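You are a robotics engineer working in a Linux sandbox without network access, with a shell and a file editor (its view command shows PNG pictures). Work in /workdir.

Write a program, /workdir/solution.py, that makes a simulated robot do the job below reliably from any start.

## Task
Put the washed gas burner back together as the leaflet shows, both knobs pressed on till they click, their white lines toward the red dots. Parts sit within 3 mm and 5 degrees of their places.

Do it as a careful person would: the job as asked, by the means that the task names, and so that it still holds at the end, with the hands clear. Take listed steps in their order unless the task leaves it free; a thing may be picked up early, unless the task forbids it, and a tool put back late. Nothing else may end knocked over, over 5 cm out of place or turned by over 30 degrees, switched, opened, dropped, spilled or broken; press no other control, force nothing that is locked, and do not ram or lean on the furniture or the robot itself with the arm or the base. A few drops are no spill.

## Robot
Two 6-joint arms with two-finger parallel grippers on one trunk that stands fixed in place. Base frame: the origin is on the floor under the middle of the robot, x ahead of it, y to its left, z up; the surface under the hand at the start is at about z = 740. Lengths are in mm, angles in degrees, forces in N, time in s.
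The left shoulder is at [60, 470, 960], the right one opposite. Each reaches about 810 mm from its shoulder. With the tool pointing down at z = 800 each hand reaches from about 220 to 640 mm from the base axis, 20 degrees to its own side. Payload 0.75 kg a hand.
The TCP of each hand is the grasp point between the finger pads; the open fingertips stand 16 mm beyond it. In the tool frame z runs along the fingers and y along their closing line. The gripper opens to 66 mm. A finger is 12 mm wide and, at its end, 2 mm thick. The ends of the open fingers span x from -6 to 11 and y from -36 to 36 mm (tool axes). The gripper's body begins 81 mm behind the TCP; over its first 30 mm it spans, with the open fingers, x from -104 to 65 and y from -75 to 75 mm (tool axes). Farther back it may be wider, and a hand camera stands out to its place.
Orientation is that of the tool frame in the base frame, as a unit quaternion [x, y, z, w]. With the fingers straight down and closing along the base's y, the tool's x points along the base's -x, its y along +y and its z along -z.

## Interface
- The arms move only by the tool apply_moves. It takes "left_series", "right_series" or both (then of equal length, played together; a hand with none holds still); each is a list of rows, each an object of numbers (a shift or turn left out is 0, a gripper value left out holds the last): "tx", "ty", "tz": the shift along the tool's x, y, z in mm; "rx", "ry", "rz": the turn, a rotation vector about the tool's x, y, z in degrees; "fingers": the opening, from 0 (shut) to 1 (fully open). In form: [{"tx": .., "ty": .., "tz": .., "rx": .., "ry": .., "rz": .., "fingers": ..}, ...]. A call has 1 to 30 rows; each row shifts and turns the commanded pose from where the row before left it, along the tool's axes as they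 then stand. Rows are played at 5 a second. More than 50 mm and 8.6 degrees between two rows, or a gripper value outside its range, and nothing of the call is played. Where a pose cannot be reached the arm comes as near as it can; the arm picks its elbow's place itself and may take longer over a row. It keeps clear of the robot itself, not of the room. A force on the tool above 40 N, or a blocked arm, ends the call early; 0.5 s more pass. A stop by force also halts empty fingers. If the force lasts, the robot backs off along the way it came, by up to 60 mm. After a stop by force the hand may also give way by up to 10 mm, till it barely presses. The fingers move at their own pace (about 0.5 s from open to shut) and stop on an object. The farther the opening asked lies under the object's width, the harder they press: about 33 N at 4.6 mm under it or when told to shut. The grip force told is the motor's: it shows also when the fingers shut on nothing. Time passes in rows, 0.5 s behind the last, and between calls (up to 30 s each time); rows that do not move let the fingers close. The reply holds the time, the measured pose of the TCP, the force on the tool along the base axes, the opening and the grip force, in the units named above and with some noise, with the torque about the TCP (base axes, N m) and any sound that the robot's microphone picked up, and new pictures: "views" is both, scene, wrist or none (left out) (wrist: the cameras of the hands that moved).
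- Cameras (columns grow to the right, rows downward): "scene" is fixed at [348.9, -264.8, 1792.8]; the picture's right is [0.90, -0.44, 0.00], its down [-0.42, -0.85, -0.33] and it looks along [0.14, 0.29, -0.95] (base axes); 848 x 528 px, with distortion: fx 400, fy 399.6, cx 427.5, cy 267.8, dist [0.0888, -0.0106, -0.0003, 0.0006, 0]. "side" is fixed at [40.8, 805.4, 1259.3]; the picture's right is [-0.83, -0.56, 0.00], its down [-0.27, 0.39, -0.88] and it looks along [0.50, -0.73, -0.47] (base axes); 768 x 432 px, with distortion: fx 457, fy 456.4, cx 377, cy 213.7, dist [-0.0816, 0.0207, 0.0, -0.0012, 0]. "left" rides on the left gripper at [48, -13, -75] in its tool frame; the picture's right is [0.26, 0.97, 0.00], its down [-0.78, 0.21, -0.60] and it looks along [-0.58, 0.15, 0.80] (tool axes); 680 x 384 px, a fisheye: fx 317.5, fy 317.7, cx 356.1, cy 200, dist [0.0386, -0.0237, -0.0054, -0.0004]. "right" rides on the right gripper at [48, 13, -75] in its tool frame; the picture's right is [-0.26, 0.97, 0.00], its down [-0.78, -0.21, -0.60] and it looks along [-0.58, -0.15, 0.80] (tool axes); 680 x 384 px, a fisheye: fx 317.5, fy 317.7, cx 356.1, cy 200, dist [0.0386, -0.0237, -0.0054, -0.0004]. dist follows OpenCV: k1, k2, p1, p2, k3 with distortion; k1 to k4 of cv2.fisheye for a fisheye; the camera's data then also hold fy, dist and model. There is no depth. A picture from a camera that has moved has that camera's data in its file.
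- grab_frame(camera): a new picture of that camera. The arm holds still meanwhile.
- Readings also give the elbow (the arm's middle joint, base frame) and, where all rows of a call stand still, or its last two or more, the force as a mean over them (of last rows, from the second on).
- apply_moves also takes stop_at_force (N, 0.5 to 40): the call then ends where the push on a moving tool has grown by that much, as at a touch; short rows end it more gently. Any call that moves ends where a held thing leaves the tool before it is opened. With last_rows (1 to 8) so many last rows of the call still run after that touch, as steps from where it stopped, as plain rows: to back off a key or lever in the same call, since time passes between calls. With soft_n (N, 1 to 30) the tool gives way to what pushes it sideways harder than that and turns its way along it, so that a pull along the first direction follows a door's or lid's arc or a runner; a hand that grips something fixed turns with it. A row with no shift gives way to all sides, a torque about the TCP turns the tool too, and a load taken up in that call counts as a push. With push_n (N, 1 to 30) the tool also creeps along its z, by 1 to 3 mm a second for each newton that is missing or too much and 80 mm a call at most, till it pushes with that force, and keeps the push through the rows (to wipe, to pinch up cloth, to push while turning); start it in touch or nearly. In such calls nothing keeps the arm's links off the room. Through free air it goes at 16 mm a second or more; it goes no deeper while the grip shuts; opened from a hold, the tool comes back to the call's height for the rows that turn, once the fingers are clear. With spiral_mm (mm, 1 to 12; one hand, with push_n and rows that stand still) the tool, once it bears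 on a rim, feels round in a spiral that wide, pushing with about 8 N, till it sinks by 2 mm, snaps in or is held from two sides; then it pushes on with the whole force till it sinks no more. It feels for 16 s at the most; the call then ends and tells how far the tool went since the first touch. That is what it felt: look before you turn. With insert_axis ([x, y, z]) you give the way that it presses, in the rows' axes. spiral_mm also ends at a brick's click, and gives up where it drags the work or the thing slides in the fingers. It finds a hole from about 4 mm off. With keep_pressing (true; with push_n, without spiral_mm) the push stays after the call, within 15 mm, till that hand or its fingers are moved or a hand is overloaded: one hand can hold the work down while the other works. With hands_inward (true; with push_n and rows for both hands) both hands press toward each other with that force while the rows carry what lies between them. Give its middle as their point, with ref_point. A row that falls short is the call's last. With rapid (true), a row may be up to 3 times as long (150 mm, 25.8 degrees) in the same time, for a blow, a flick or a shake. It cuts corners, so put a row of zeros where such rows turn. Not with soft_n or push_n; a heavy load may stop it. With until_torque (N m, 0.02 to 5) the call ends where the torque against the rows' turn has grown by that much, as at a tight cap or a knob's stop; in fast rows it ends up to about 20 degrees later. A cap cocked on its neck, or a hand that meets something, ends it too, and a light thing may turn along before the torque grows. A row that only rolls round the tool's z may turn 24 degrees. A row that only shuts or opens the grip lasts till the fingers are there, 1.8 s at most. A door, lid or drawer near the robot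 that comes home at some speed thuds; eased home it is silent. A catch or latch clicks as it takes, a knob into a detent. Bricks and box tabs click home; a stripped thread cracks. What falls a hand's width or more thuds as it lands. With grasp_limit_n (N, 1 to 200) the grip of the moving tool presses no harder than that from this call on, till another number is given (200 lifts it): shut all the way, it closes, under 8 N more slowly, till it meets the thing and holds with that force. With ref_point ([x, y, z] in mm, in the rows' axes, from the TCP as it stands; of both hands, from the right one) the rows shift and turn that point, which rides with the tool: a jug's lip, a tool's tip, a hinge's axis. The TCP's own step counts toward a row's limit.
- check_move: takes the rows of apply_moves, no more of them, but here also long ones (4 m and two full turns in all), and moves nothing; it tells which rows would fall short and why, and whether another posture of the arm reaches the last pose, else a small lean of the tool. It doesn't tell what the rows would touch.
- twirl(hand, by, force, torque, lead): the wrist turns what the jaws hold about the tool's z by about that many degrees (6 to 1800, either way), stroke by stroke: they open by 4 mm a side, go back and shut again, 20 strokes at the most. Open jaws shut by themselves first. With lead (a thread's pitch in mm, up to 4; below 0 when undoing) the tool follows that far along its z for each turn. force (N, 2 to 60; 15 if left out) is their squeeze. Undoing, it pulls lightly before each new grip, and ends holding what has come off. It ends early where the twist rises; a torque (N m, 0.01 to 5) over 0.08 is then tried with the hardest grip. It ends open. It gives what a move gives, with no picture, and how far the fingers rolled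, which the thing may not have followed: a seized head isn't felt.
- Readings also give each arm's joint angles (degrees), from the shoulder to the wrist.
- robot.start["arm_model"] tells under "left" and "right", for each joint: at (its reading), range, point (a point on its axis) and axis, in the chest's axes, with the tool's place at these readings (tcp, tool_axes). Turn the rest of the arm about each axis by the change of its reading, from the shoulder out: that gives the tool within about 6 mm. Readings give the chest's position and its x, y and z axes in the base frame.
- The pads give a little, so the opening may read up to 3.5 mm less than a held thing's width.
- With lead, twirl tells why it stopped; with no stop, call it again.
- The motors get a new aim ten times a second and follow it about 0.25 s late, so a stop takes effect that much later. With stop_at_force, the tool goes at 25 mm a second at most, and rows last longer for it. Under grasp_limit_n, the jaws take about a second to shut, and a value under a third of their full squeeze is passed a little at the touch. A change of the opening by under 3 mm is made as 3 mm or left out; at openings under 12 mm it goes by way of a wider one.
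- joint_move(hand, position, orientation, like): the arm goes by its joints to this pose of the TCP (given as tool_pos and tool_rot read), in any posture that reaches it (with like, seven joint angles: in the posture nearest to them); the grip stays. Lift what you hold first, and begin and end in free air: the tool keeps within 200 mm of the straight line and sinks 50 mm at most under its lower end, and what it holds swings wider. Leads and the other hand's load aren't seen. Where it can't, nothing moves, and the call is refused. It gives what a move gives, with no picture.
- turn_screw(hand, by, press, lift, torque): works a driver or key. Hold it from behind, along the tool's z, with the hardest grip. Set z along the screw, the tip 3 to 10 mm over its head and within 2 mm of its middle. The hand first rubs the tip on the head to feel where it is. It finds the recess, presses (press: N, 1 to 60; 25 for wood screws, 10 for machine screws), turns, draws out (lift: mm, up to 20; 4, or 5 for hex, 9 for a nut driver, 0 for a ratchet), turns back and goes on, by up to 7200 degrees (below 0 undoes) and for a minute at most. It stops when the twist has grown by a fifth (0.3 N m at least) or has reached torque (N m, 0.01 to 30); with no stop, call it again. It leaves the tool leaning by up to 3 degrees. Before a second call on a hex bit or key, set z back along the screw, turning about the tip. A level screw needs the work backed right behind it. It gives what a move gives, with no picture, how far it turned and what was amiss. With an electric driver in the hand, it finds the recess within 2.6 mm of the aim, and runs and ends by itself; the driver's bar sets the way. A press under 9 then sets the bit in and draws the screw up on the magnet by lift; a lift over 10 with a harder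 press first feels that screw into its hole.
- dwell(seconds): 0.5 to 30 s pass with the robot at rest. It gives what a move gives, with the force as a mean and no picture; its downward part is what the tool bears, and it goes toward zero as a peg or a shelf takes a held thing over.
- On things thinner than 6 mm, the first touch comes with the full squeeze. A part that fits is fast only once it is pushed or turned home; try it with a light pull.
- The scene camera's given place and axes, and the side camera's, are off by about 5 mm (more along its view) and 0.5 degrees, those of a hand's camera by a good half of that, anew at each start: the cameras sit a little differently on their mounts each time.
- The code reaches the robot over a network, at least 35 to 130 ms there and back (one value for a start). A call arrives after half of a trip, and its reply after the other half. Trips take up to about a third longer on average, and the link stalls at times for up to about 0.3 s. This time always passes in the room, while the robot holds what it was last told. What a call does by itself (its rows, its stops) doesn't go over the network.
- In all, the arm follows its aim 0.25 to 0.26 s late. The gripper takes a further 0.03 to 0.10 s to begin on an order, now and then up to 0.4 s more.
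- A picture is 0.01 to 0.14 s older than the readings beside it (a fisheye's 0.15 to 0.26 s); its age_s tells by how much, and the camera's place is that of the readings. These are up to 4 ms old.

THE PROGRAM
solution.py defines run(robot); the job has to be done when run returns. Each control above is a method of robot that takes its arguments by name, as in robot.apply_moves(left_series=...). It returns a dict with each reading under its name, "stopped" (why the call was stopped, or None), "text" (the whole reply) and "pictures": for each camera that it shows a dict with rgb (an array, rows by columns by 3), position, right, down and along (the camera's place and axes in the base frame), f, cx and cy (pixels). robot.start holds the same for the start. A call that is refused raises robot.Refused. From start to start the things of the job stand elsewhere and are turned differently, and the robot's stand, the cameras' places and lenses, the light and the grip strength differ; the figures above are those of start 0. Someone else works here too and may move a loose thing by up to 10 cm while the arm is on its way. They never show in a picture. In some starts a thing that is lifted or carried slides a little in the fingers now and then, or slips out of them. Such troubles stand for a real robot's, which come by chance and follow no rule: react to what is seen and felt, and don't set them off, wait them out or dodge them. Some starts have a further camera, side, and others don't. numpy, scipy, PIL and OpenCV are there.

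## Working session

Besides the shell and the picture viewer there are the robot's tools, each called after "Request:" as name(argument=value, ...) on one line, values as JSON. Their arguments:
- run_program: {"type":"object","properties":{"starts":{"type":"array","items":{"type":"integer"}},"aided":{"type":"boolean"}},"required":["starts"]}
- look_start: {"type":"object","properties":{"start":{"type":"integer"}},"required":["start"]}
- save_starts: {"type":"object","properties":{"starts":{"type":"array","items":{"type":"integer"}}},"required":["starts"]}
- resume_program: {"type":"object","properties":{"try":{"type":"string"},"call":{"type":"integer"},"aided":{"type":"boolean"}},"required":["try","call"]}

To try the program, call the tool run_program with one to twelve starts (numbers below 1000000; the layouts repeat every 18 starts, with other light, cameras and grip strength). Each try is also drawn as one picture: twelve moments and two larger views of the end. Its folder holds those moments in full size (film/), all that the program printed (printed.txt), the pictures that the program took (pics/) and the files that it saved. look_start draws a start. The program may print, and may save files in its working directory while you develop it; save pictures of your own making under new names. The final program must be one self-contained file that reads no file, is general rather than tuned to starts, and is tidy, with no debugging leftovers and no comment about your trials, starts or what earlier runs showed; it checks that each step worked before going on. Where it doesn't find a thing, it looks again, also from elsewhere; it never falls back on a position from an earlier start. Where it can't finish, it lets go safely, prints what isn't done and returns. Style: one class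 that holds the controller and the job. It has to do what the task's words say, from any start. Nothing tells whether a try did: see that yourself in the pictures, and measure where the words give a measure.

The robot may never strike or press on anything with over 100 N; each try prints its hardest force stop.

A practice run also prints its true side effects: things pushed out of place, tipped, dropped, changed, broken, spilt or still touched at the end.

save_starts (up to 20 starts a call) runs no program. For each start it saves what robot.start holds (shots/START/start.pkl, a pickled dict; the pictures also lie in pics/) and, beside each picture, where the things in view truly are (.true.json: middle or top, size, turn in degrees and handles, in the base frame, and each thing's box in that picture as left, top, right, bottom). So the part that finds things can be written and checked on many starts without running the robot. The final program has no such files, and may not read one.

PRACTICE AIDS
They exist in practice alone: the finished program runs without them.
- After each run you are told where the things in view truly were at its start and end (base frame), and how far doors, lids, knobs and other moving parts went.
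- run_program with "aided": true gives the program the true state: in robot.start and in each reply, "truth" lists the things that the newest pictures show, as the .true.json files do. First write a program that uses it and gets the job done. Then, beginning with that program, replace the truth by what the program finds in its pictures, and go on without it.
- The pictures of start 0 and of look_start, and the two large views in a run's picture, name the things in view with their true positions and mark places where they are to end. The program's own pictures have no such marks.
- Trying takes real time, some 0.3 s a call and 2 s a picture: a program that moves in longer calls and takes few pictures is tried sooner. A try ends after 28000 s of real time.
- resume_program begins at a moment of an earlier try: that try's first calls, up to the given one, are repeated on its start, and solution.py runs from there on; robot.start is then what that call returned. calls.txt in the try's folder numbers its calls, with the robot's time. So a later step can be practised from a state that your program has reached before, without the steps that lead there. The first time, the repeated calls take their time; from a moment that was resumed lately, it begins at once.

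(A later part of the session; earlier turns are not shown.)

```bash
cd /workdir; cat src/a_geometry.py src/b_shapes.py
```

```text
"""Puts the washed gas burner back together in the order of its leaflet.

Lengths are in mm and angles in degrees. A pose is a 4 x 4 matrix, a twist is a shift followed by
a rotation vector, and the covariance of a pose is that of a twist in the thing's own axes.
Things are found and measured by laying the outlines of their shapes on the edges in a picture.
"""
from contextlib import suppress
from itertools import chain, product
from types import SimpleNamespace as Record

import cv2
import numpy as np
from scipy.spatial import cKDTree
from scipy.spatial.transform import Rotation

# ------------------------------------------------------------------------------------------ poses


def shift(*xyz):
    xyz = np.asarray(xyz[0] if len(xyz) == 1 else xyz, float)
    pose = np.tile(np.eye(4), xyz.shape[:-1] + (1, 1))
    pose[..., :3, 3] = xyz
    return pose


def turn(axis, degrees):
    angle = np.radians(degrees)
    i, j = {'x': (1, 2), 'y': (2, 0), 'z': (0, 1)}[axis]
    pose = np.tile(np.eye(4), np.shape(angle) + (1, 1))
    pose[..., i, i] = pose[..., j, j] = np.cos(angle)
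    pose[..., j, i], pose[..., i, j] = np.sin(angle), -np.sin(angle)
    return pose


def twist(vector):
    vector = np.asarray(vector, float)
    pose = shift(vector[..., :3])
    pose[..., :3, :3] = Rotation.from_rotvec(vector[..., 3:], degrees=True).as_matrix()
    return pose


def untwist(pose):
    spin = Rotation.from_matrix(pose[..., :3, :3]).as_rotvec(degrees=True)
    return np.concatenate([pose[..., :3, 3], spin], -1)


def between(first, second):
    """The second pose in the axes of the first."""
    return np.linalg.inv(first) @ second


def apply(pose, points):
    """Points (n x 3) carried by one pose or by each of many."""
    return points @ np.swapaxes(pose[..., :3, :3], -1, -2) + pose[..., None, :3, 3]


def spread(sigmas, frame=np.eye(4)):
    """Covariance of a pose that is uncertain along and about the axes of a frame given in it."""
    carry = untwist(frame @ twist(1e-4 * np.diag(sigmas)) @ np.linalg.inv(frame)) / 1e-4
    return carry.T @ carry


def unit(vectors):
    return vectors / (np.linalg.norm(vectors, axis=-1, keepdims=True) + 1e-12)


def ramp(value, low, high):
    return np.clip((value - low) / (high - low), 0, 1)


def tilt(pose):
    return np.degrees(np.arccos(np.clip(pose[..., 2, 2], -1, 1)))


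def heading(pose):
    return np.degrees(np.arctan2(pose[1, 0] - pose[0, 1], pose[0, 0] + pose[1, 1]))


def middle(kind, pose):
    return pose[:3, :3] @ kind.middle + pose[:3, 3]


def level_axes(kind, pose):
    """Axes like the robot's at the lowest level of a part, given in the part's own."""
    foot = *middle(kind, pose)[:2], apply(pose, kind.points)[:, 2].min()
    return between(pose, shift(foot))


def likeliest(cov, misses):
    """Where in a plane to try next for a hole, given the doubt about it and the tries that missed."""
    spots = np.array(list(product(np.arange(-7, 7.1, 0.25), repeat=2)))
    chances = np.exp(-0.5 * np.sum(spots @ np.linalg.inv(cov) * spots, 1))
    for miss in misses:
        chances *= 1 - 0.85 * np.exp(-0.5 * np.sum((spots - miss) ** 2, 1))
    return spots[chances.argmax()]


def pointing(yaw, lean):
    """A tool that points down, its camera at the rear, leaning forward along that yaw."""
    return turn('z', yaw) @ turn('y', 180 - np.asarray(lean, float))


# ------------------------------------------------------------------------------------------- arms

SHOULDERS = {'left': np.array([60., 470, 960]), 'right': np.array([60., -470, 960])}
JOINT_SIGNS = {'left': np.array([-1, 1, 1, -1, 1, -1]), 'right': np.ones(6)}
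UPPER_ARM, ELBOW_OFFSET, FOREARM, HAND_LENGTH = 300, 59.55, 300, 199.8
LOWEST_JOINTS = np.array([-120, -70, 23, -150, 8, -168])
HIGHEST_JOINTS = np.array([120, 66, 155, 150, 122, 168])
JOINT_SAG = np.array([0, 0.135, 0.075, 0.25, 0.2, 0])        # per mm that a degree lifts the hand
JOINT_PLAY = np.array([0.1, 0.05, 0.36, 0.1, 0.13, 0.1])     # friction, to either side
JOINT_DRAG = np.array([0, 0.085, 0, 0, 0, 0])                # more friction, per mm as above

# The hand in the tool's axes. A finger's sections are z, x from, x to, y from and y to (outward
# from half the opening); the boxes of the body are x from, x to, half of y, z from and z to.
FINGER = np.array([(-84, -36, 29, 8, 28), (-57, -28, 25, 6.5, 27), (-49, -24.6, 26.8, 6, 27),
                   (-44, -23, 25.4, 5.6, 27), (-41, -22, 22, 5.4, 27), (-40, -21.6, 21, 5.3, 21.6),
                   (16.2, -2.5, 8.1, 0, 2)])
HAND_BODY = np.array([(-35, 32, 75, -112, -74), (40, 64, 26, -100, -60),
                      (-104, -35, 26, -130, -82), (-42, 42, 40, -240, -110)])
PAD = shift(3, 0, 9)   # the place on the fingers that is laid against a part


def forward(hand, joints):
    q = np.moveaxis(joints, -1, 0)
    return (shift(SHOULDERS[hand]) @ turn('z', q[0]) @ turn('y', q[1])
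            @ shift(ELBOW_OFFSET, 0, UPPER_ARM) @ turn('y', q[2]) @ shift(0, 0, FOREARM)
            @ turn('z', q[3]) @ turn('y', q[4]) @ turn('z', q[5]) @ shift(0, 0, HAND_LENGTH))


def backward(hand, tool):
    """Joint angles for tool poses; beyond reach the elbow comes out straight."""
    wrist = tool[..., :3, 3] - HAND_LENGTH * tool[..., :3, 2] - SHOULDERS[hand]
    x, y, z = np.moveaxis(wrist, -1, 0)
    upper, bend = np.hypot(UPPER_ARM, ELBOW_OFFSET), np.arctan2(ELBOW_OFFSET, UPPER_ARM)
    span = np.clip(np.linalg.norm(wrist, axis=-1), 50, upper + FOREARM - 1e-6)
    rise = np.arccos((upper ** 2 + span ** 2 - FOREARM ** 2) / (2 * upper * span))
    fold = np.arccos((span ** 2 - upper ** 2 - FOREARM ** 2) / (2 * upper * FOREARM))
    arm = np.degrees([np.arctan2(y, x), np.arctan2(np.hypot(x, y), z) - rise - bend, fold + bend])
    rest = between(turn('z', arm[0]) @ turn('y', arm[1] + arm[2]), tool)
    return np.stack([*arm, np.degrees(np.arctan2(rest[..., 1, 2], rest[..., 0, 2])), tilt(rest),
                     np.degrees(np.arctan2(rest[..., 2, 1], -rest[..., 2, 0]))], -1)


def jacobian(hand, joints, depth=0):
    """How far a point on the tool's axis moves along x, y and z for a degree of each joint."""
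    tools = forward(hand, joints[..., None, :] + 1e-3 * np.vstack([np.zeros(6), np.eye(6)]))
    points = (tools @ (0, 0, depth, 1))[..., :3]
    return np.swapaxes(points[..., 1:, :] - points[..., :1, :], -1, -2) / 1e-3


def lags(hand, joints):
    """By how much the commands lead the joints for the arm's weight, and for their friction."""
    levers = jacobian(hand, joints, -110)[..., 2, :]
    return JOINT_SAG * levers, JOINT_PLAY + JOINT_DRAG * np.abs(levers)


def strain(joints):
    """How awkward a posture is; infinite where the arm cannot take it."""
    margin = np.minimum(joints - LOWEST_JOINTS, HIGHEST_JOINTS - joints)
    cost = (ramp(margin, 14, 0) ** 2).sum(-1) + 2 * ramp(joints[..., 2], 70, 30) ** 2
    cost += (joints[..., 3] / 90) ** 2 + 2 * ramp(joints[..., 4], 28, 8) ** 2
    cost += 0.3 * (joints[..., 5] / 150) ** 2
    return np.where(margin.min(-1) > 0, cost, np.inf)


def clearance(tools, points, inner, outer, load=None):
    """The least gap between the points and the hand at each tool pose.

    The fingers count at all openings from inner to outer. A load is the pose of a held part in
    the tool's axes and the two corners of the box that it fills.
    """
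    centres = tools[:, :3, 3]
    near = np.all((points > centres.min(0) - 170) & (points < centres.max(0) + 170), 1)
    local = apply(np.linalg.inv(tools), np.vstack([points[near], (0, 0, -1e4)])).astype(np.float32)
    x, y, z = local[..., 0], np.abs(local[..., 1]), local[..., 2]
    x0, x1, _, y1 = (np.interp(z, FINGER[:, 0], column) for column in FINGER.T[1:])
    gap = np.maximum.reduce([x0 - x, x - x1, inner / 2 - y, y - y1 - outer / 2,
                             z - FINGER[-1, 0], FINGER[0, 0] - z])
    for x0, x1, half, z0, z1 in HAND_BODY:
        gap = np.minimum(gap, np.maximum.reduce([x0 - x, x - x1, y - half, z0 - z, z - z1]))
    if load is not None:
        pose, low, high = load
        own = apply(np.linalg.inv(pose), local)
        gap = np.minimum(gap, np.maximum(low - own, own - high).max(-1))
    return gap.min(1)


def hand_corners(opening):
    """The corners of the hand in the tool's axes, those of the fingertips last."""
    body = [(x, side * half, z) for x0, x1, half, z0, z1 in HAND_BODY
            for x, side, z in product((x0, x1), (1, -1), (z0, z1))]
    fingers = [(x, side * (opening / 2 + y1), z) for z, x0, x1, _, y1 in FINGER
               for x, side in product((x0, x1), (1, -1))]
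    return np.array(body + fingers)


# ----------------------------------------------------------------------------------------- shapes


def solid(rings, look, closed=False):
    """A mesh of quads through a stack of rings of points; look names its colour, if it counts."""
    count, size, _ = rings.shape
    i, j = np.mgrid[:count if closed else count - 1, :size]
    up, on = (i + 1) % count * size, (j + 1) % size
    quads = np.stack([i * size + j, i * size + on, up + on, up + j], -1).reshape(-1, 4)
    points = rings.reshape(-1, 3)
    corners = points[quads]
    normals = unit(np.cross(corners[:, 2] - corners[:, 0], corners[:, 3] - corners[:, 1]))
    faces = {(a, b): face for face, quad in enumerate(quads.tolist())
             for a, b in zip(quad, quad[1:] + quad[:1])}
    edges = [(a, b, face, faces[b, a]) for (a, b), face in faces.items()
             if a < b and (b, a) in faces]
    return Record(points=points, quads=quads, normals=normals, edges=np.array(edges), look=look)


def lathe(profile, look, at=(0, 0, 0), sides=32, hollow=False):
    """A round solid; its profile (radius, height) runs outward, up and inward again."""
    if not hollow:
        profile = [(1e-3, profile[0][1]), *profile, (1e-3, profile[-1][1])]
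    radius, height = np.array(profile, float).T[..., None]
    angle = np.arange(sides) * 2 * np.pi / sides
    radius = radius * (1 + (np.pi / sides) ** 2 / 3)
    rings = np.stack([radius * np.cos(angle), radius * np.sin(angle), height + 0 * angle], -1)
    return solid(rings + at, look, hollow)


def slab(sections, half, look, pose=np.eye(4)):
    """A plate in the x-z plane; each section is a left and a right corner (x, z), bottom first."""
    rings = np.array([[(a, -half, b), (c, -half, d), (c, half, d), (a, half, b)]
                      for a, b, c, d in sections], float)
    ends = [ring.mean(0) + 1e-3 * (ring - ring.mean(0)) for ring in rings[[0, -1]]]
    return solid(apply(pose, np.array([ends[0], *rings, ends[1]])), look)


def box(x0, x1, half, z0, z1, look, pose=np.eye(4)):
    return slab([(x0, z0, x1, z0), (x0, z1, x1, z1)], half, look, pose)


def basin(profile, half_x, half_y, look):
    """A solid with rounded corners; its profile (radius of the corners, height) runs upward."""
    angles = np.radians([90 * side + angle for side in range(4)
                         for angle in (*np.zeros(7), 22.5, 45, 67.5)])
    corners = np.array([(1, -1), (1, 1), (-1, 1), (-1, -1), (1, -1)]) * (half_x, half_y)
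    shares = np.minimum(np.arange(10) / 6, 1)[:, None]
    spine = np.vstack([a + shares * (b - a) for a, b in zip(corners, corners[1:])])
    outward = np.stack([np.cos(angles), np.sin(angles)], -1)
    rings = [np.c_[spine + radius * outward, np.full(40, z)] for radius, z in profile]
    return solid(np.array([rings[0] * (1e-3, 1e-3, 1), *rings, rings[-1] * (1e-3, 1e-3, 1)]), look)


def dot(radius, at, look):
    return lathe([(radius, 0.1), (radius, 0.12)], look, at, 16)


def cloud(shape, spacing=6):
    """Points spread over the faces of a shape."""
    patches = []
    for mesh in shape:
        for a, b, c, d in mesh.points[mesh.quads]:
            u, v = (np.linspace(0, 1, int(max(map(np.linalg.norm, sides)) / spacing * 1.5) + 2)
                    for sides in ((b - a, c - d), (d - a, c - b)))
            low, high = a + u[:, None] * (b - a), d + u[:, None] * (c - d)
            patches.append((low + v[:, None, None] * (high - low)).reshape(-1, 3))
    points = np.vstack(patches)
    points = points[np.argsort(-points[:, 2] - 0.1 * np.hypot(*points.T[:2]))]
    return points[np.unique(np.round(points / spacing), axis=0, return_index=True)[1]]


def hand_points(opening):
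    """Points spread over the hand, in the tool's axes."""
    z, x0, x1, y0, y1 = FINGER.T + opening / 2 * np.array([0, 0, 0, 1, 1])[:, None]
    rings = np.array([(x0, y0, z), (x1, y0, z), (x1, y1, z), (x0, y1, z)]).transpose(2, 0, 1)
    finger = cloud([solid(rings, None)], 8)
    body = cloud([box(*row, None) for row in HAND_BODY], 22)
    return np.vstack([finger, finger * (1, -1, 1), body])


def holds(width, room, contact, leans, yaws=(0,), back=0.0, toll=0.0, risk=0.0):
    """Ways to hold a part, one for each lean and yaw about a contact frame in the part's axes.

    The room is left beside the part as the fingers come, and a shallow hold stays back from the
    contact. The risk counts against taking the part so, and the toll against fitting it so.
    """
    return [Record(width=width, opening=width + 2 * room, toll=toll, risk=risk,
                   tool=contact @ pointing(yaw, lean) @ shift(0, 0, -back) @ np.linalg.inv(PAD))
            for yaw in yaws for lean in leans]


def kind(name, shape, ways, entry, guided, falls, release=-2, spins=range(0, 360, 15),
         marks=None, turns=(0,)):
    """A kind of part.

    Its grasps are tool poses in its axes: a row for each way to hold it, a column for each spin
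    about its axis. At the entry's height above its seat it can first touch, below the guided
    height it is surely in, and the hand takes it down to the release height at most. The falls
    are the angles by which it can lie tipped over. Upright it is known by its marks, and it may
    stand at each of the turns.
    """
    points, spins = cloud(shape, 4), turn('z', np.array(spins))
    low, high = points.min(0), points.max(0)
    for way in ways:
        x, y, z = (apply(np.linalg.inv(way.tool), points) - PAD[:3, 3]).T
        way.approach = max(32, 20 - z[(np.abs(x) < 20) & (np.abs(y) < way.opening / 2 + 9)].min())
    fallen = []
    for fall in falls:
        tipped = turn('x', fall) @ shift(-(low + high) / 2)
        angles = np.arange(0, 1 if fall == 180 else 360, 15)
        fallen.append(shift(0, 0, -apply(tipped, points)[:, 2].min()) @ turn('z', angles) @ tipped)
    return Record(name=name, shape=shape, points=cloud(shape), skin=cKDTree(points), low=low,
                  high=high, middle=(low + high) / 2, holds=ways, spins=spins,
                  grasps=np.array([spins @ way.tool for way in ways]), entry=entry, guided=guided,
                  release=release, marks=marks or shape, upright=turn('z', np.array(turns)),
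                  fallen=fallen)


TABLE = 740.0          # heights in the robot's frame
TRAY_FLOOR = 744.0
PLATE = 810.0

# The base's axes start in the middle of the burner, on the plate; x leads away from the knobs.
SOCKETS = [turn('z', angle) @ shift(98, 0, 0) for angle in (315, 225, 45, 135)]
NOZZLES = [shift(0, y, 20.2) for y in (-15, 15)]
SPINDLES = [shift(-138, y, 0) for y in (-55, 55)]
BASE_BODY = [box(-170, 110, 115, -62, 0, None)]
BASE = [lathe([(35, 0), (35, 13.7), (32, 14), (32, 20.2)], None),
        *(box(-13.25, 13.25, 7.8, 0, 17.35, 'dark', at) for at in SOCKETS),
        *(lathe([(3.7, 0), (3.7, 10.7), (3.1, 11.3)], 'brass', at[:3, 3], 16) for at in NOZZLES),
        *(lathe([(2.85, 0), (2.85, 13.1), (2.25, 13.7)], 'brass', at[:3, 3], 16)
          for at in SPINDLES),
        *(dot(3.7, at[:3, 3] + (28, 0, 0), 'red') for at in SPINDLES),
        *(dot(1.7, (at @ turn('z', angle) @ shift(28.1, 0, 0))[:3, 3], 'dark')
          for at in SPINDLES for angle in (90, 135))]
GAS_INLET = [box(110, 135, 9, -50, -30, None, shift(0, -70, 0))]
HOLDER = [box(-14, 14, 8.5, 0, 18.5, None)]
TRAY = [basin([(12, 0), (18, 9), (18, 11), (17, 12)], 147, 117, 'cream')]
TRAY_RIM = [*(box(x - 3, x + 3, 135, 11, 13, None) for x in (-162, 162)),
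            *(box(-165, 165, 3, 11, 13, None, shift(0, y, 0)) for y in (-132, 132))]
LEAFLET = [box(0, 2, 212, 0, 300, 'white', turn('y', 29.5))]
ROBOT_STAND = [box(175, 190, 590, 780, 848, None)]

LEANS = (-50, -35, -20, -10, 0, 10, 20, 28, 35, 42, 48, 54)
LYING_LEANS = (-42, -36, 0, 20, 36, 42, 48, 54)
FEW_LEANS = (-35, -20, 0, 15, 30, 45)
FLAT_LEANS = (-110, -90, -75, -62, 62, 75, 90, 110)
EDGE_LEANS = (-56, -50, -44, -38, 44, 50, 56)
UPWARD_LEANS = (-150, -120, 120, 150, 180)
OVER = turn('x', 180)
NEVER = np.inf         # the toll of a hold that only serves to turn a part over or to pass it on

BOWL = kind('drip bowl',
            [lathe([(35.5, 0), (62.7, 0), (75, 15.6), (75, 17), (73, 17), (61.7, 2.4),
                    (35.5, 2.4)], 'dark', sides=48, hollow=True)],
            holds(2, 4.5, shift(0, 70.2, 11.5) @ turn('x', -28), (-15, 0, 15), (0, 180)),
            entry=20.2, guided=7, falls=[])
TUBE = kind('mixer tube',
            [lathe([(7.2, 0), (7.9, 0.7), (7.9, 21.3), (7.2, 22), (5.5, 22), (4.2, 20.5)], 'brass',
                   sides=24), dot(4.2, (0, 0, 20.5), 'dark')],
            [*holds(15.8, 6, shift(0, 0, 15.5), LEANS),
             *holds(15.8, 4, shift(0, 0, 15.5), LEANS, back=3.5, toll=3),
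             *holds(15.8, 4, shift(0, 0, 6.5) @ OVER, LYING_LEANS, back=3.5, toll=NEVER),
             *holds(15.8, 4, shift(0, 0, 11), (-90, 70, 110), back=3, toll=NEVER),
             *holds(22, 4, shift(0, 0, 11) @ turn('x', 90), (-20, 0, 20), back=3, toll=NEVER,
                    risk=4)],
            entry=11.3, guided=6, falls=[90, 180])
HEAD_DOTS = [dot(3.7, turn('z', angle)[:3, 0] * 41.3 + (0, 0, 35.3), 'dark')
             for angle in range(0, 360, 60)]
HEAD = kind('burner head',
            [lathe([(32.8, 0), (32.8, 34.7), (50, 34.7), (50, 35.3), (33, 35.3), (33, 40), (32, 41),
                    (30, 41), (29, 40), (29, 35.3), (12.1, 35.3), (12.1, 52.1), (11.2, 53)],
                   'steel', sides=40), *HEAD_DOTS],
            holds(24.2, 6, shift(0, 0, 49), LEANS), entry=30, guided=4.5, falls=[63.6],
            marks=HEAD_DOTS, turns=range(0, 60, 6))
RING = kind('flame ring',
            [lathe([(33.3, 0), (51, 0), (51, 7.7), (46.9, 12.5), (33.3, 12.5)], 'brass', sides=48,
                   hollow=True)],
            [*holds(17.7, 5, shift(0, 42.15, 13.2), LEANS, (0, 180)),
             *holds(17.7, 5, shift(0, 42.15, 1) @ OVER, FEW_LEANS, toll=NEVER)],
            entry=6, guided=4.4, falls=[180], release=1.5)
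CROWN = kind('burner crown', [lathe([(19, 0), (19, 25.2), (18.2, 26)], 'brass')],
             [*holds(38, 5, shift(0, 0, 20), LEANS),
              *holds(38, 5, shift(0, 0, 9), (*FLAT_LEANS, *UPWARD_LEANS), toll=NEVER)],
             entry=17.7, guided=9, falls=[90])
CAP = kind('burner cap',
           [lathe([(11.2, 0), (11.2, 7.9), (20.5, 7.9), (22, 9.4), (22, 14.3), (20.3, 16)],
                  'dark')],
           [*holds(44, 6, shift(0, 0, 13), LEANS),
            *holds(22.4, 6, shift(0, 0, -2) @ OVER, FEW_LEANS, toll=NEVER)],
           entry=8, guided=3.8, falls=[40, 180])
PRONG_NECKS = [(20, 0, 12, 90), (20, 0, 35, 90), (20, 0, 58, 90), (14, -32, 84, 0)]
PRONG = kind('pan prong',
             [slab([(-10, 0, 10, 0), (-10, 73.4, 10, 73.4), (-10, 73.41, 10, 87.8),
                    (-10, 73.42, 4.6, 93), (-10.01, 73.43, -10, 92.2), (-56, 80.7, -56, 89.6)],
                   4.35, 'dark')],
             [*holds(8.7, 8, shift(0, 0, 42), LEANS + FLAT_LEANS, (180,)),
              *holds(8.7, 8, shift(0, 0, 42), LEANS + FLAT_LEANS, toll=3),
              *holds(8.7, 8, shift(0, 0, 62), LEANS + FLAT_LEANS, (180,), toll=3),
              *holds(8.7, 8, shift(-1, 0, 81), LEANS + FLAT_LEANS, (0, 180), toll=7, risk=3),
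              *holds(8.7, 8, shift(-38, 0, 85), LEANS + FLAT_LEANS, (0, 180), toll=NEVER, risk=3),
              *holds(8.7, 8, shift(0, 0, 10), UPWARD_LEANS, (0, 180), toll=NEVER),
              *holds(20, 7, shift(0, 0, 40), EDGE_LEANS + FLAT_LEANS, (90, 270), toll=1),
              *holds(20, 7, shift(0, 0, 33), (38, *EDGE_LEANS, *FLAT_LEANS), (90, 270), toll=2),
              *holds(20, 7, shift(0, 0, 58), FLAT_LEANS, (90, 270), toll=4),
              *(way for side, (width, x, z, yaw) in product((90, -90), PRONG_NECKS)
                for way in holds(width, 5, shift(x, 0, z) @ turn('x', side) @ shift(0, 0, 5.3),
                                 FEW_LEANS, (yaw, yaw + 180), toll=9, risk=8))],
             entry=17.4, guided=9, falls=[90, -90], spins=[0], turns=range(-102, -77, 6))
KNOB_LINE = [box(0.2, 13.6, 1.6, 24, 24.15, 'white')]
KNOB = kind('knob', [lathe([(19, 0), (19, 3.9), (15.5, 4.9), (15, 21.1), (13.6, 24)], 'dark')],
            [*holds(30.5, 6, shift(0, 0, 17), LEANS),
             *holds(38, 5, shift(0, 0, 2), (*FLAT_LEANS, *UPWARD_LEANS), toll=NEVER)],
            entry=13.7, guided=9, falls=[103, 180], release=-12)
KEYED = (PRONG, KNOB)   # these have to sit at one heading
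```

```bash
cd /workdir; cat src/c_vision.py
```

```text
# ----------------------------------------------------------------------------------------- vision

BLUR = 0.4         # pixels by which all edges of a thing may seem to lie too far in or out
ROUGHNESS = 0.25   # mm by which a shape may differ from its thing; nearby, that is many pixels


def camera_pose(shot):
    pose = shift(shot['position'])
    left, _, right = np.linalg.svd(np.array([shot['right'], shot['down'], shot['along']]).T)
    pose[:3, :3] = left @ right
    return pose


def develop(shot, pose):
    """A picture ready for measuring, with its colours balanced and the camera's pose."""
    rgb = shot['rgb'].astype(np.float32)
    plain = rgb[(rgb.min(2) > 25) & (rgb.max(2) < 245)][::7]
    rgb /= np.median(plain / plain.mean(1, keepdims=True), 0)
    rgb = cv2.GaussianBlur(rgb, (0, 0), 0.6)
    free = np.zeros(rgb.shape[:2], np.uint8)
    free[4:-4, 4:-4] = 1
    fisheye = shot.get('model') == 'fisheye'
    if fisheye:
        rows, columns = np.indices(free.shape)
        free[np.hypot(columns - shot['cx'], rows - shot['cy']) > shot['f']] = 0
    return Record(rgb=rgb, tones=tones(rgb), free=free, pose=pose, fisheye=fisheye,
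                  focal=np.array([shot['f'], shot.get('fy', shot['f'])]),
                  centre=np.array([shot['cx'], shot['cy']]),
                  bend=[float(k) for k in shot.get('dist', np.zeros(5))])


def tones(rgb):
    """For each look, a measure that is high on things of that look."""
    red, green, blue = np.moveaxis(rgb, -1, 0)
    total = np.maximum(red + green + blue, 0) + 45
    brass = 3 * (0.6 * red + 0.4 * green - blue) / total
    dark = -np.log(total + 30) - np.minimum(brass, 0.35)
    steel = -3 * np.minimum(brass, 0.4)
    return dict(dark=dark, white=-dark, brass=brass, steel=steel, cream=-0.7 * steel - 0.7 * dark,
                red=4 * (red - green) / total)


def project(picture, points):
    """The pixels of points that are given in the camera's axes."""
    x, y, z = np.moveaxis(points, -1, 0)
    k = picture.bend
    if picture.fisheye:
        radius = np.sqrt(x * x + y * y) + 1e-9
        angle = np.arctan2(radius, z)
        s = angle * angle
        scale = angle * (1 + s * (k[0] + s * (k[1] + s * (k[2] + s * k[3])))) / radius
        u, v = x * scale, y * scale
    else:
        z = np.maximum(z, 1)
        x, y = x / z, y / z
        s = np.minimum(x * x + y * y, 2.5)
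        scale = 1 + s * (k[0] + s * (k[1] + s * k[4]))
        u = x * scale + 2 * k[2] * x * y + k[3] * (s + 2 * x * x)
        v = y * scale + 2 * k[3] * x * y + k[2] * (s + 2 * y * y)
    return np.stack([u, v], -1) * picture.focal + picture.centre


def pixel(image, uv):
    column, row = np.moveaxis((uv + 0.5).astype(np.int32), -1, 0)
    return image[np.clip(row, 0, image.shape[0] - 1), np.clip(column, 0, image.shape[1] - 1)]


def mask_fingers(picture, mount, opening):
    """Takes what the fingers cover out of a hand's picture."""
    covered = np.zeros_like(picture.free)
    levels = np.union1d(FINGER[:, 0], np.arange(-70, 16, 14))
    sections = np.array([np.interp(levels, FINGER[:, 0], column) for column in FINGER.T]).T
    for side, k, part in product((1, -1), range(len(levels) - 1), range(4)):
        corners = [(x, side * (opening / 2 + y0 + (y1 - y0) * share / 4), z)
                   for z, x0, x1, y0, y1 in sections[k:k + 2]
                   for x, share in product((x0, x1), (part, part + 1))]
        uv = project(picture, apply(np.linalg.inv(mount), np.array(corners)))
        cv2.fillConvexPoly(covered, cv2.convexHull(np.round(uv).astype(np.int32)), 1)
    picture.free[cv2.dilate(covered, np.ones((7, 7), np.uint8)) > 0] = 0


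def hides(mesh, eye, points, slack=0.0):
    """Which of the points the mesh hides from the eye."""
    corners, rays = mesh.points - eye, points - eye
    middle = corners.mean(0)
    radius = np.linalg.norm(corners - middle, axis=1).max()
    near = np.linalg.norm(np.cross(unit(rays), middle), axis=1) < radius
    if near.any():
        depth = np.sum(mesh.normals * corners[mesh.quads[:, 0]], 1)
        quads, rays = corners[mesh.quads[depth < 0]], rays[near]
        walls = np.cross(quads, np.roll(quads, -1, 1))
        hit = rays @ mesh.normals[depth < 0].T < depth[depth < 0] - slack
        for k in range(4):
            hit &= rays @ walls[:, k].T <= 0
        near[near] = hit.any(1)
    return near


def outline(picture, shape, pose, spacing=3.0, others=()):
    """Points on the outline of a shape at a pose, with the way outward at each of them.

    The others are pairs of a shape and its pose. Points that they hide are left out, and so are
    those that have something of the same look behind them.
    """
    eye, step = between(pose, picture.pose)[:3, 3], spacing / picture.focal[0]
    found = []
    for index, mesh in enumerate(shape):
        if mesh.look:
            front = np.sum(mesh.normals * (eye - mesh.points[mesh.quads[:, 0]]), 1) > 0
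            edges = mesh.edges[front[mesh.edges[:, 2]] != front[mesh.edges[:, 3]]]
            a, b = mesh.points[np.where(front[edges[:, 2:3]], edges[:, :2], edges[:, 1::-1]).T]
            lengths = np.linalg.norm(unit(a - eye) - unit(b - eye), axis=1)
            ends = np.cumsum(lengths)
            along = np.arange(step / 2, lengths.sum(), step)
            k = np.minimum(np.searchsorted(ends, along), len(ends) - 1)
            points = b[k] + (a - b)[k] * ((ends[k] - along) / lengths[k])[:, None]
            found.append((points, unit(np.cross((b - a)[k], eye - points)), np.full(len(k), index)))
    points, outward, meshes = map(np.concatenate, zip(*found))
    looks = np.array([str(mesh.look) for mesh in shape])[meshes]
    grain = np.linalg.norm(points - eye, axis=1)[:, None] / picture.focal[0]
    keep = np.ones(len(points), bool)
    for things, at, margins in [(shape, pose, (1.2,)), *((*other, (1.2, 5)) for other in others)]:
        into = between(at, pose)
        own_eye = apply(into, eye[None])[0]
        for mesh, margin in product(things, margins):
            alike = (looks == mesh.look)[:, None]
            if margin < 2 or alike.any():
                rays = apply(into, points + outward * grain * margin) - own_eye
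                keep &= ~hides(mesh, own_eye, own_eye + rays * np.where(alike, 3, 1), 0.3)
    return Record(points=points[keep], outward=outward[keep], meshes=meshes[keep],
                  looks=looks[keep])


def subset(samples, keep):
    return Record(**{name: values[keep] for name, values in vars(samples).items()})


def contrast(picture, samples, poses, probe):
    """How each outline point stands out at each of many poses, from -1 to 1; NaN where unseen."""
    views = between(picture.pose, poses)
    inner, outer = (project(picture, apply(views, samples.points + way * samples.outward))
                    for way in (-probe, probe))
    result = np.zeros(inner.shape[:2], np.float32)
    for look in set(samples.looks):
        own, tone = samples.looks == look, picture.tones[look]
        result[:, own] = pixel(tone, inner[:, own]) - pixel(tone, outer[:, own])
    seen = pixel(picture.free, inner) & pixel(picture.free, outer)
    return np.where(seen, np.clip(result / 0.35, -1, 1), np.nan)


def agreement(contrasts):
    """The mean contrast of an outline, lowered where much of it is unseen."""
    seen = np.isfinite(contrasts).sum(1)
    return np.nansum(contrasts, 1) / (0.7 * seen + 0.3 * contrasts.shape[1] + 1e-9)


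def nearest_edges(picture, uv, normals, looks, reach):
    """How far along each normal the fitting edge lies, in pixels, and how strong it is."""
    offsets = np.arange(-reach - 3, reach + 3.01, 0.25)
    lines = (uv[:, None] + normals[:, None] * offsets[:, None]).astype(np.float32)
    across = (normals[:, None, ::-1] * (0.8, -0.8)).astype(np.float32)
    rgb = sum(cv2.remap(picture.rgb, lines + k * across, None, cv2.INTER_CUBIC)
              for k in (-1, 0, 1)) / 3
    tone, offsets = tones(rgb), offsets[10:-10]

    def at(values, k):
        return values[:, 10 + k:values.shape[1] - 10 + k]

    def drop(look):
        return at(tone[look], -5) - at(tone[look], 5)

    slope = np.linalg.norm(at(rgb, -3) - at(rgb, 3), axis=2)
    slope /= 0.577 * rgb.sum(2).mean(1, keepdims=True) + 25
    behind, inside = at(tone['brass'], 7), np.maximum(at(tone['brass'], -5), at(tone['brass'], -10))
    gates = dict(dark=0.25 + 0.75 * ramp(drop('dark'), -0.03, 0.08),
                 brass=ramp(behind, 0.65, 0.35) * (0.3 + 0.7 * ramp(inside - behind, 0, 0.2)),
                 red=ramp(drop('red'), 0, 0.16), white=ramp(drop('white'), 0, 0.2),
                 cream=0.1 + 0.9 * ramp(drop('cream') + drop('white'), -0.05, 0.15),
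                 steel=0.5 + 0.5 * ramp(drop('steel'), -0.06, 0.18))
    gate = sum(values * (looks == look)[:, None] for look, values in gates.items())
    merit = np.sqrt(np.minimum(slope, 0.35)) * gate * np.exp(-0.5 * (offsets / reach) ** 2)
    merit = merit[:, 1:-1] * (slope[:, 1:-1] >= slope[:, :-2]) * (slope[:, 1:-1] > slope[:, 2:])
    i, j = np.arange(len(uv)), merit.argmax(1) + 1
    before, peak, after = slope[i, j - 1], slope[i, j], slope[i, j + 1]
    fine = np.clip(0.5 * (before - after) / (before - 2 * peak + after - 1e-9), -1, 1)
    return offsets[j] + 0.25 * fine, peak * gate[i, j] * (merit.max(1) > 0)


def flow(picture, pose, points):
    """The pixels of a thing's points, and how they move with each component of a twist."""
    poses = between(picture.pose, pose) @ twist(1e-2 * np.vstack([np.zeros(6), np.eye(6)]))
    uv = project(picture, apply(poses, points))
    return uv[0], np.moveaxis(uv[1:] - uv[0], 0, -1) / 1e-2


def fit(picture, shape, expected, cov, start=None, others=(), reaches=(5, 3, 2, 1.5)):
    """The pose that best agrees both with the picture and with what was expected.

    Blur may swell or shrink the whole outline, so that counts for nothing. The quality is the
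    share of the visible outline that lies on an edge.
    """
    pose, prior = expected if start is None else start, np.linalg.inv(cov)
    for reach in reaches:
        samples = outline(picture, shape, pose, others=others)
        uv, motion = flow(picture, pose, samples.points)
        keep = pixel(picture.free, uv) > 0
        if keep.sum() < 8:
            return Record(pose=expected, cov=cov, quality=0.0, count=0)
        samples, uv, motion = subset(samples, keep), uv[keep], motion[keep]
        sight = samples.points - between(pose, picture.pose)[:3, 3]
        tangents = unit((motion[..., :3] @ np.cross(sight, samples.outward)[..., None])[..., 0])
        normals = tangents[:, ::-1] * (1, -1)
        rates = (normals[:, None] @ motion)[:, 0]
        way = np.sign(np.sum(rates[:, :3] * samples.outward, 1))[:, None]
        coarse = np.hypot(1, ROUGHNESS * picture.focal[0] / np.linalg.norm(sight, axis=1))[:, None]
        normals, rates = normals * way * coarse, rates * way / coarse
        offsets, strength = nearest_edges(picture, uv, normals, samples.looks, reach)
        misses, away = offsets, untwist(between(expected, pose))
        for _ in range(6):
            weights = ramp(strength, 0.03, 0.15) / (1 + (misses / (0.3 * reach)) ** 2) ** 2
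            swell = weights / (weights.sum() + BLUR ** -2)
            weighted = (rates - swell @ rates) * weights[:, None]
            info = weighted.T @ rates
            step = np.linalg.solve(info + prior, weighted.T @ offsets - prior @ away)
            misses = offsets - rates @ step
            misses -= swell @ misses
        pose = pose @ twist(step)
    good = (np.abs(misses) < 1) & (strength > 0.05)
    return Record(pose=pose, cov=np.linalg.inv(info + prior), quality=good.mean(), count=len(good),
                  uv=uv + normals * (rates @ step)[:, None], good=good,  #D
                  info=info, pull=rates.T @ (weights * misses))


def match_marks(picture, shape, expected, cov, start, others=()):
    """Moves a pose so that each separate mark of the shape lands on its match nearby."""
    pose, prior = start, np.linalg.inv(cov)
    for span in (14, 7):
        samples = outline(picture, shape, pose, 2, others)
        uv, motion = flow(picture, pose, samples.points)
        normals = 1.5 * unit((motion[..., :3] @ samples.outward[..., None])[..., 0])
        moves = np.array(list(product(range(-span, span + 1), repeat=2)))
        marks = []
        for mesh in set(samples.meshes):
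            own = (samples.meshes == mesh) & (pixel(picture.free, uv) > 0)
            if own.sum() >= 8 and np.linalg.norm(normals[own].mean(0)) < 0.5:
                tone, moved = picture.tones[shape[mesh].look], uv[own] + moves[:, None]
                steps = pixel(tone, moved - normals[own]) - pixel(tone, moved + normals[own])
                merit = np.clip(steps, -0.3, 0.3).mean(1)
                if merit.max() > 0.08:
                    marks.append(np.r_[samples.points[own].mean(0), moves[merit.argmax()]])
        if len(marks) < 2:
            break
        centres, moves = np.hsplit(np.array(marks), [3])
        seen = flow(picture, pose, centres)[0] + moves
        for scale in (10, 8, 6, 4, 3, 2, 2):
            uv, motion = flow(picture, pose, centres)
            rates = motion.reshape(-1, 6)
            weights = np.repeat(1 / (1 + np.sum((seen - uv) ** 2, 1) / scale ** 2), 2)
            pull = rates.T @ (weights * (seen - uv).ravel()) - prior @ untwist(between(expected, pose))
            pose = pose @ twist(np.linalg.solve(rates.T @ (rates * weights[:, None]) + prior, pull))
    return pose


def scan(picture, shape, stances, centre, extent, step, count=4):
    """The best places for a shape within a rectangle, as pairs of agreement and pose.

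    A stance is the shape's pose at x = y = 0, which gives its height and how it is turned.
    """
    axes = (np.arange(c - e, c + e + 1, step) for c, e in zip(centre, extent))
    spots = np.stack(np.meshgrid(*axes, [stances[0][2, 3]]), -1).reshape(-1, 3)
    uv = project(picture, apply(np.linalg.inv(picture.pose), spots))
    spots = spots[np.all((uv > -30) & (uv < np.array(picture.free.shape[::-1]) + 30), 1)]
    cells = np.round(unit(spots - picture.pose[:3, 3]) / 0.2) @ (1, 100, 0)
    size = np.ptp(np.vstack([mesh.points for mesh in shape]), axis=0).max()
    found = []
    for cell, stance in product(np.unique(cells), stances):
        poses = shift(spots[cells == cell] * (1, 1, 0)) @ stance
        middle = shift(*spots[cells == cell].mean(0)[:2], 0) @ stance
        grain = np.linalg.norm((middle - picture.pose)[:3, 3]) / picture.focal[0]
        samples = outline(picture, shape, middle, max(1.5, size / grain / 80))
        probe = max(0.8 * step, 1.2 * grain)
        for used, kept in ((11, max(40, len(poses) // 12)), (90, 12)):
            some = subset(samples, np.s_[::len(samples.points) // used + 1])
            merit = agreement(contrast(picture, some, poses, probe))
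            best = np.argsort(-merit)[:kept]
            poses = poses[best]
        found += zip(merit[best], poses)
    places = []
    for merit, pose in sorted(found, key=lambda place: -place[0])[:400]:
        if all(np.linalg.norm((pose - other)[:2, 3]) > 0.4 * size for _, other in places):
            places.append((merit, pose))
    return places[:count]


def hunt(picture, shape, expected, cov, others=(), tries=3):
    """Like fit, for a thing that may be far off: starts from the best of many poses drawn by cov."""
    random = np.random.default_rng(0)
    draws = random.multivariate_normal(np.zeros(6), cov, 3000)
    samples = outline(picture, shape, expected, 2, others)
    samples = subset(samples, np.s_[::len(samples.points) // 150 + 1])
    size = np.ptp(shape[0].points, axis=0).max()
    for share, kept in ((0.35, 60), (0.15, 60), (0, tries)):
        merit = agreement(contrast(picture, samples, expected @ twist(draws), 0.5 + share * size / 8))
        draws = draws[np.argsort(-merit)[:kept]]
        if share:
            draws = np.repeat(draws, 25, 0) + share * random.multivariate_normal(np.zeros(6), cov, 25 * kept)
    results = [fit(picture, shape, expected, cov, start, others)
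               for start in [expected, *(expected @ twist(draws))]]
    return max(results, key=lambda result: result.quality * result.count ** 0.25)


def read_line(picture, pose, others):
    """By how much a knob is turned from a pose, going by its white line; None if none shows."""
    poses = pose @ turn('z', np.arange(0, 360, 2))
    merits = agreement(contrast(picture, outline(picture, KNOB_LINE, pose, 1), poses, 1))
    if merits.max() < 0.5:
        return None
    cov = spread([1, 1, 0.1, 0.1, 0.1, 10])
    line = fit(picture, KNOB_LINE, poses[merits.argmax()], cov, None, others, (3, 2, 1.5))
    return heading(between(pose, line.pose)) if line.quality > 0.5 else None
```

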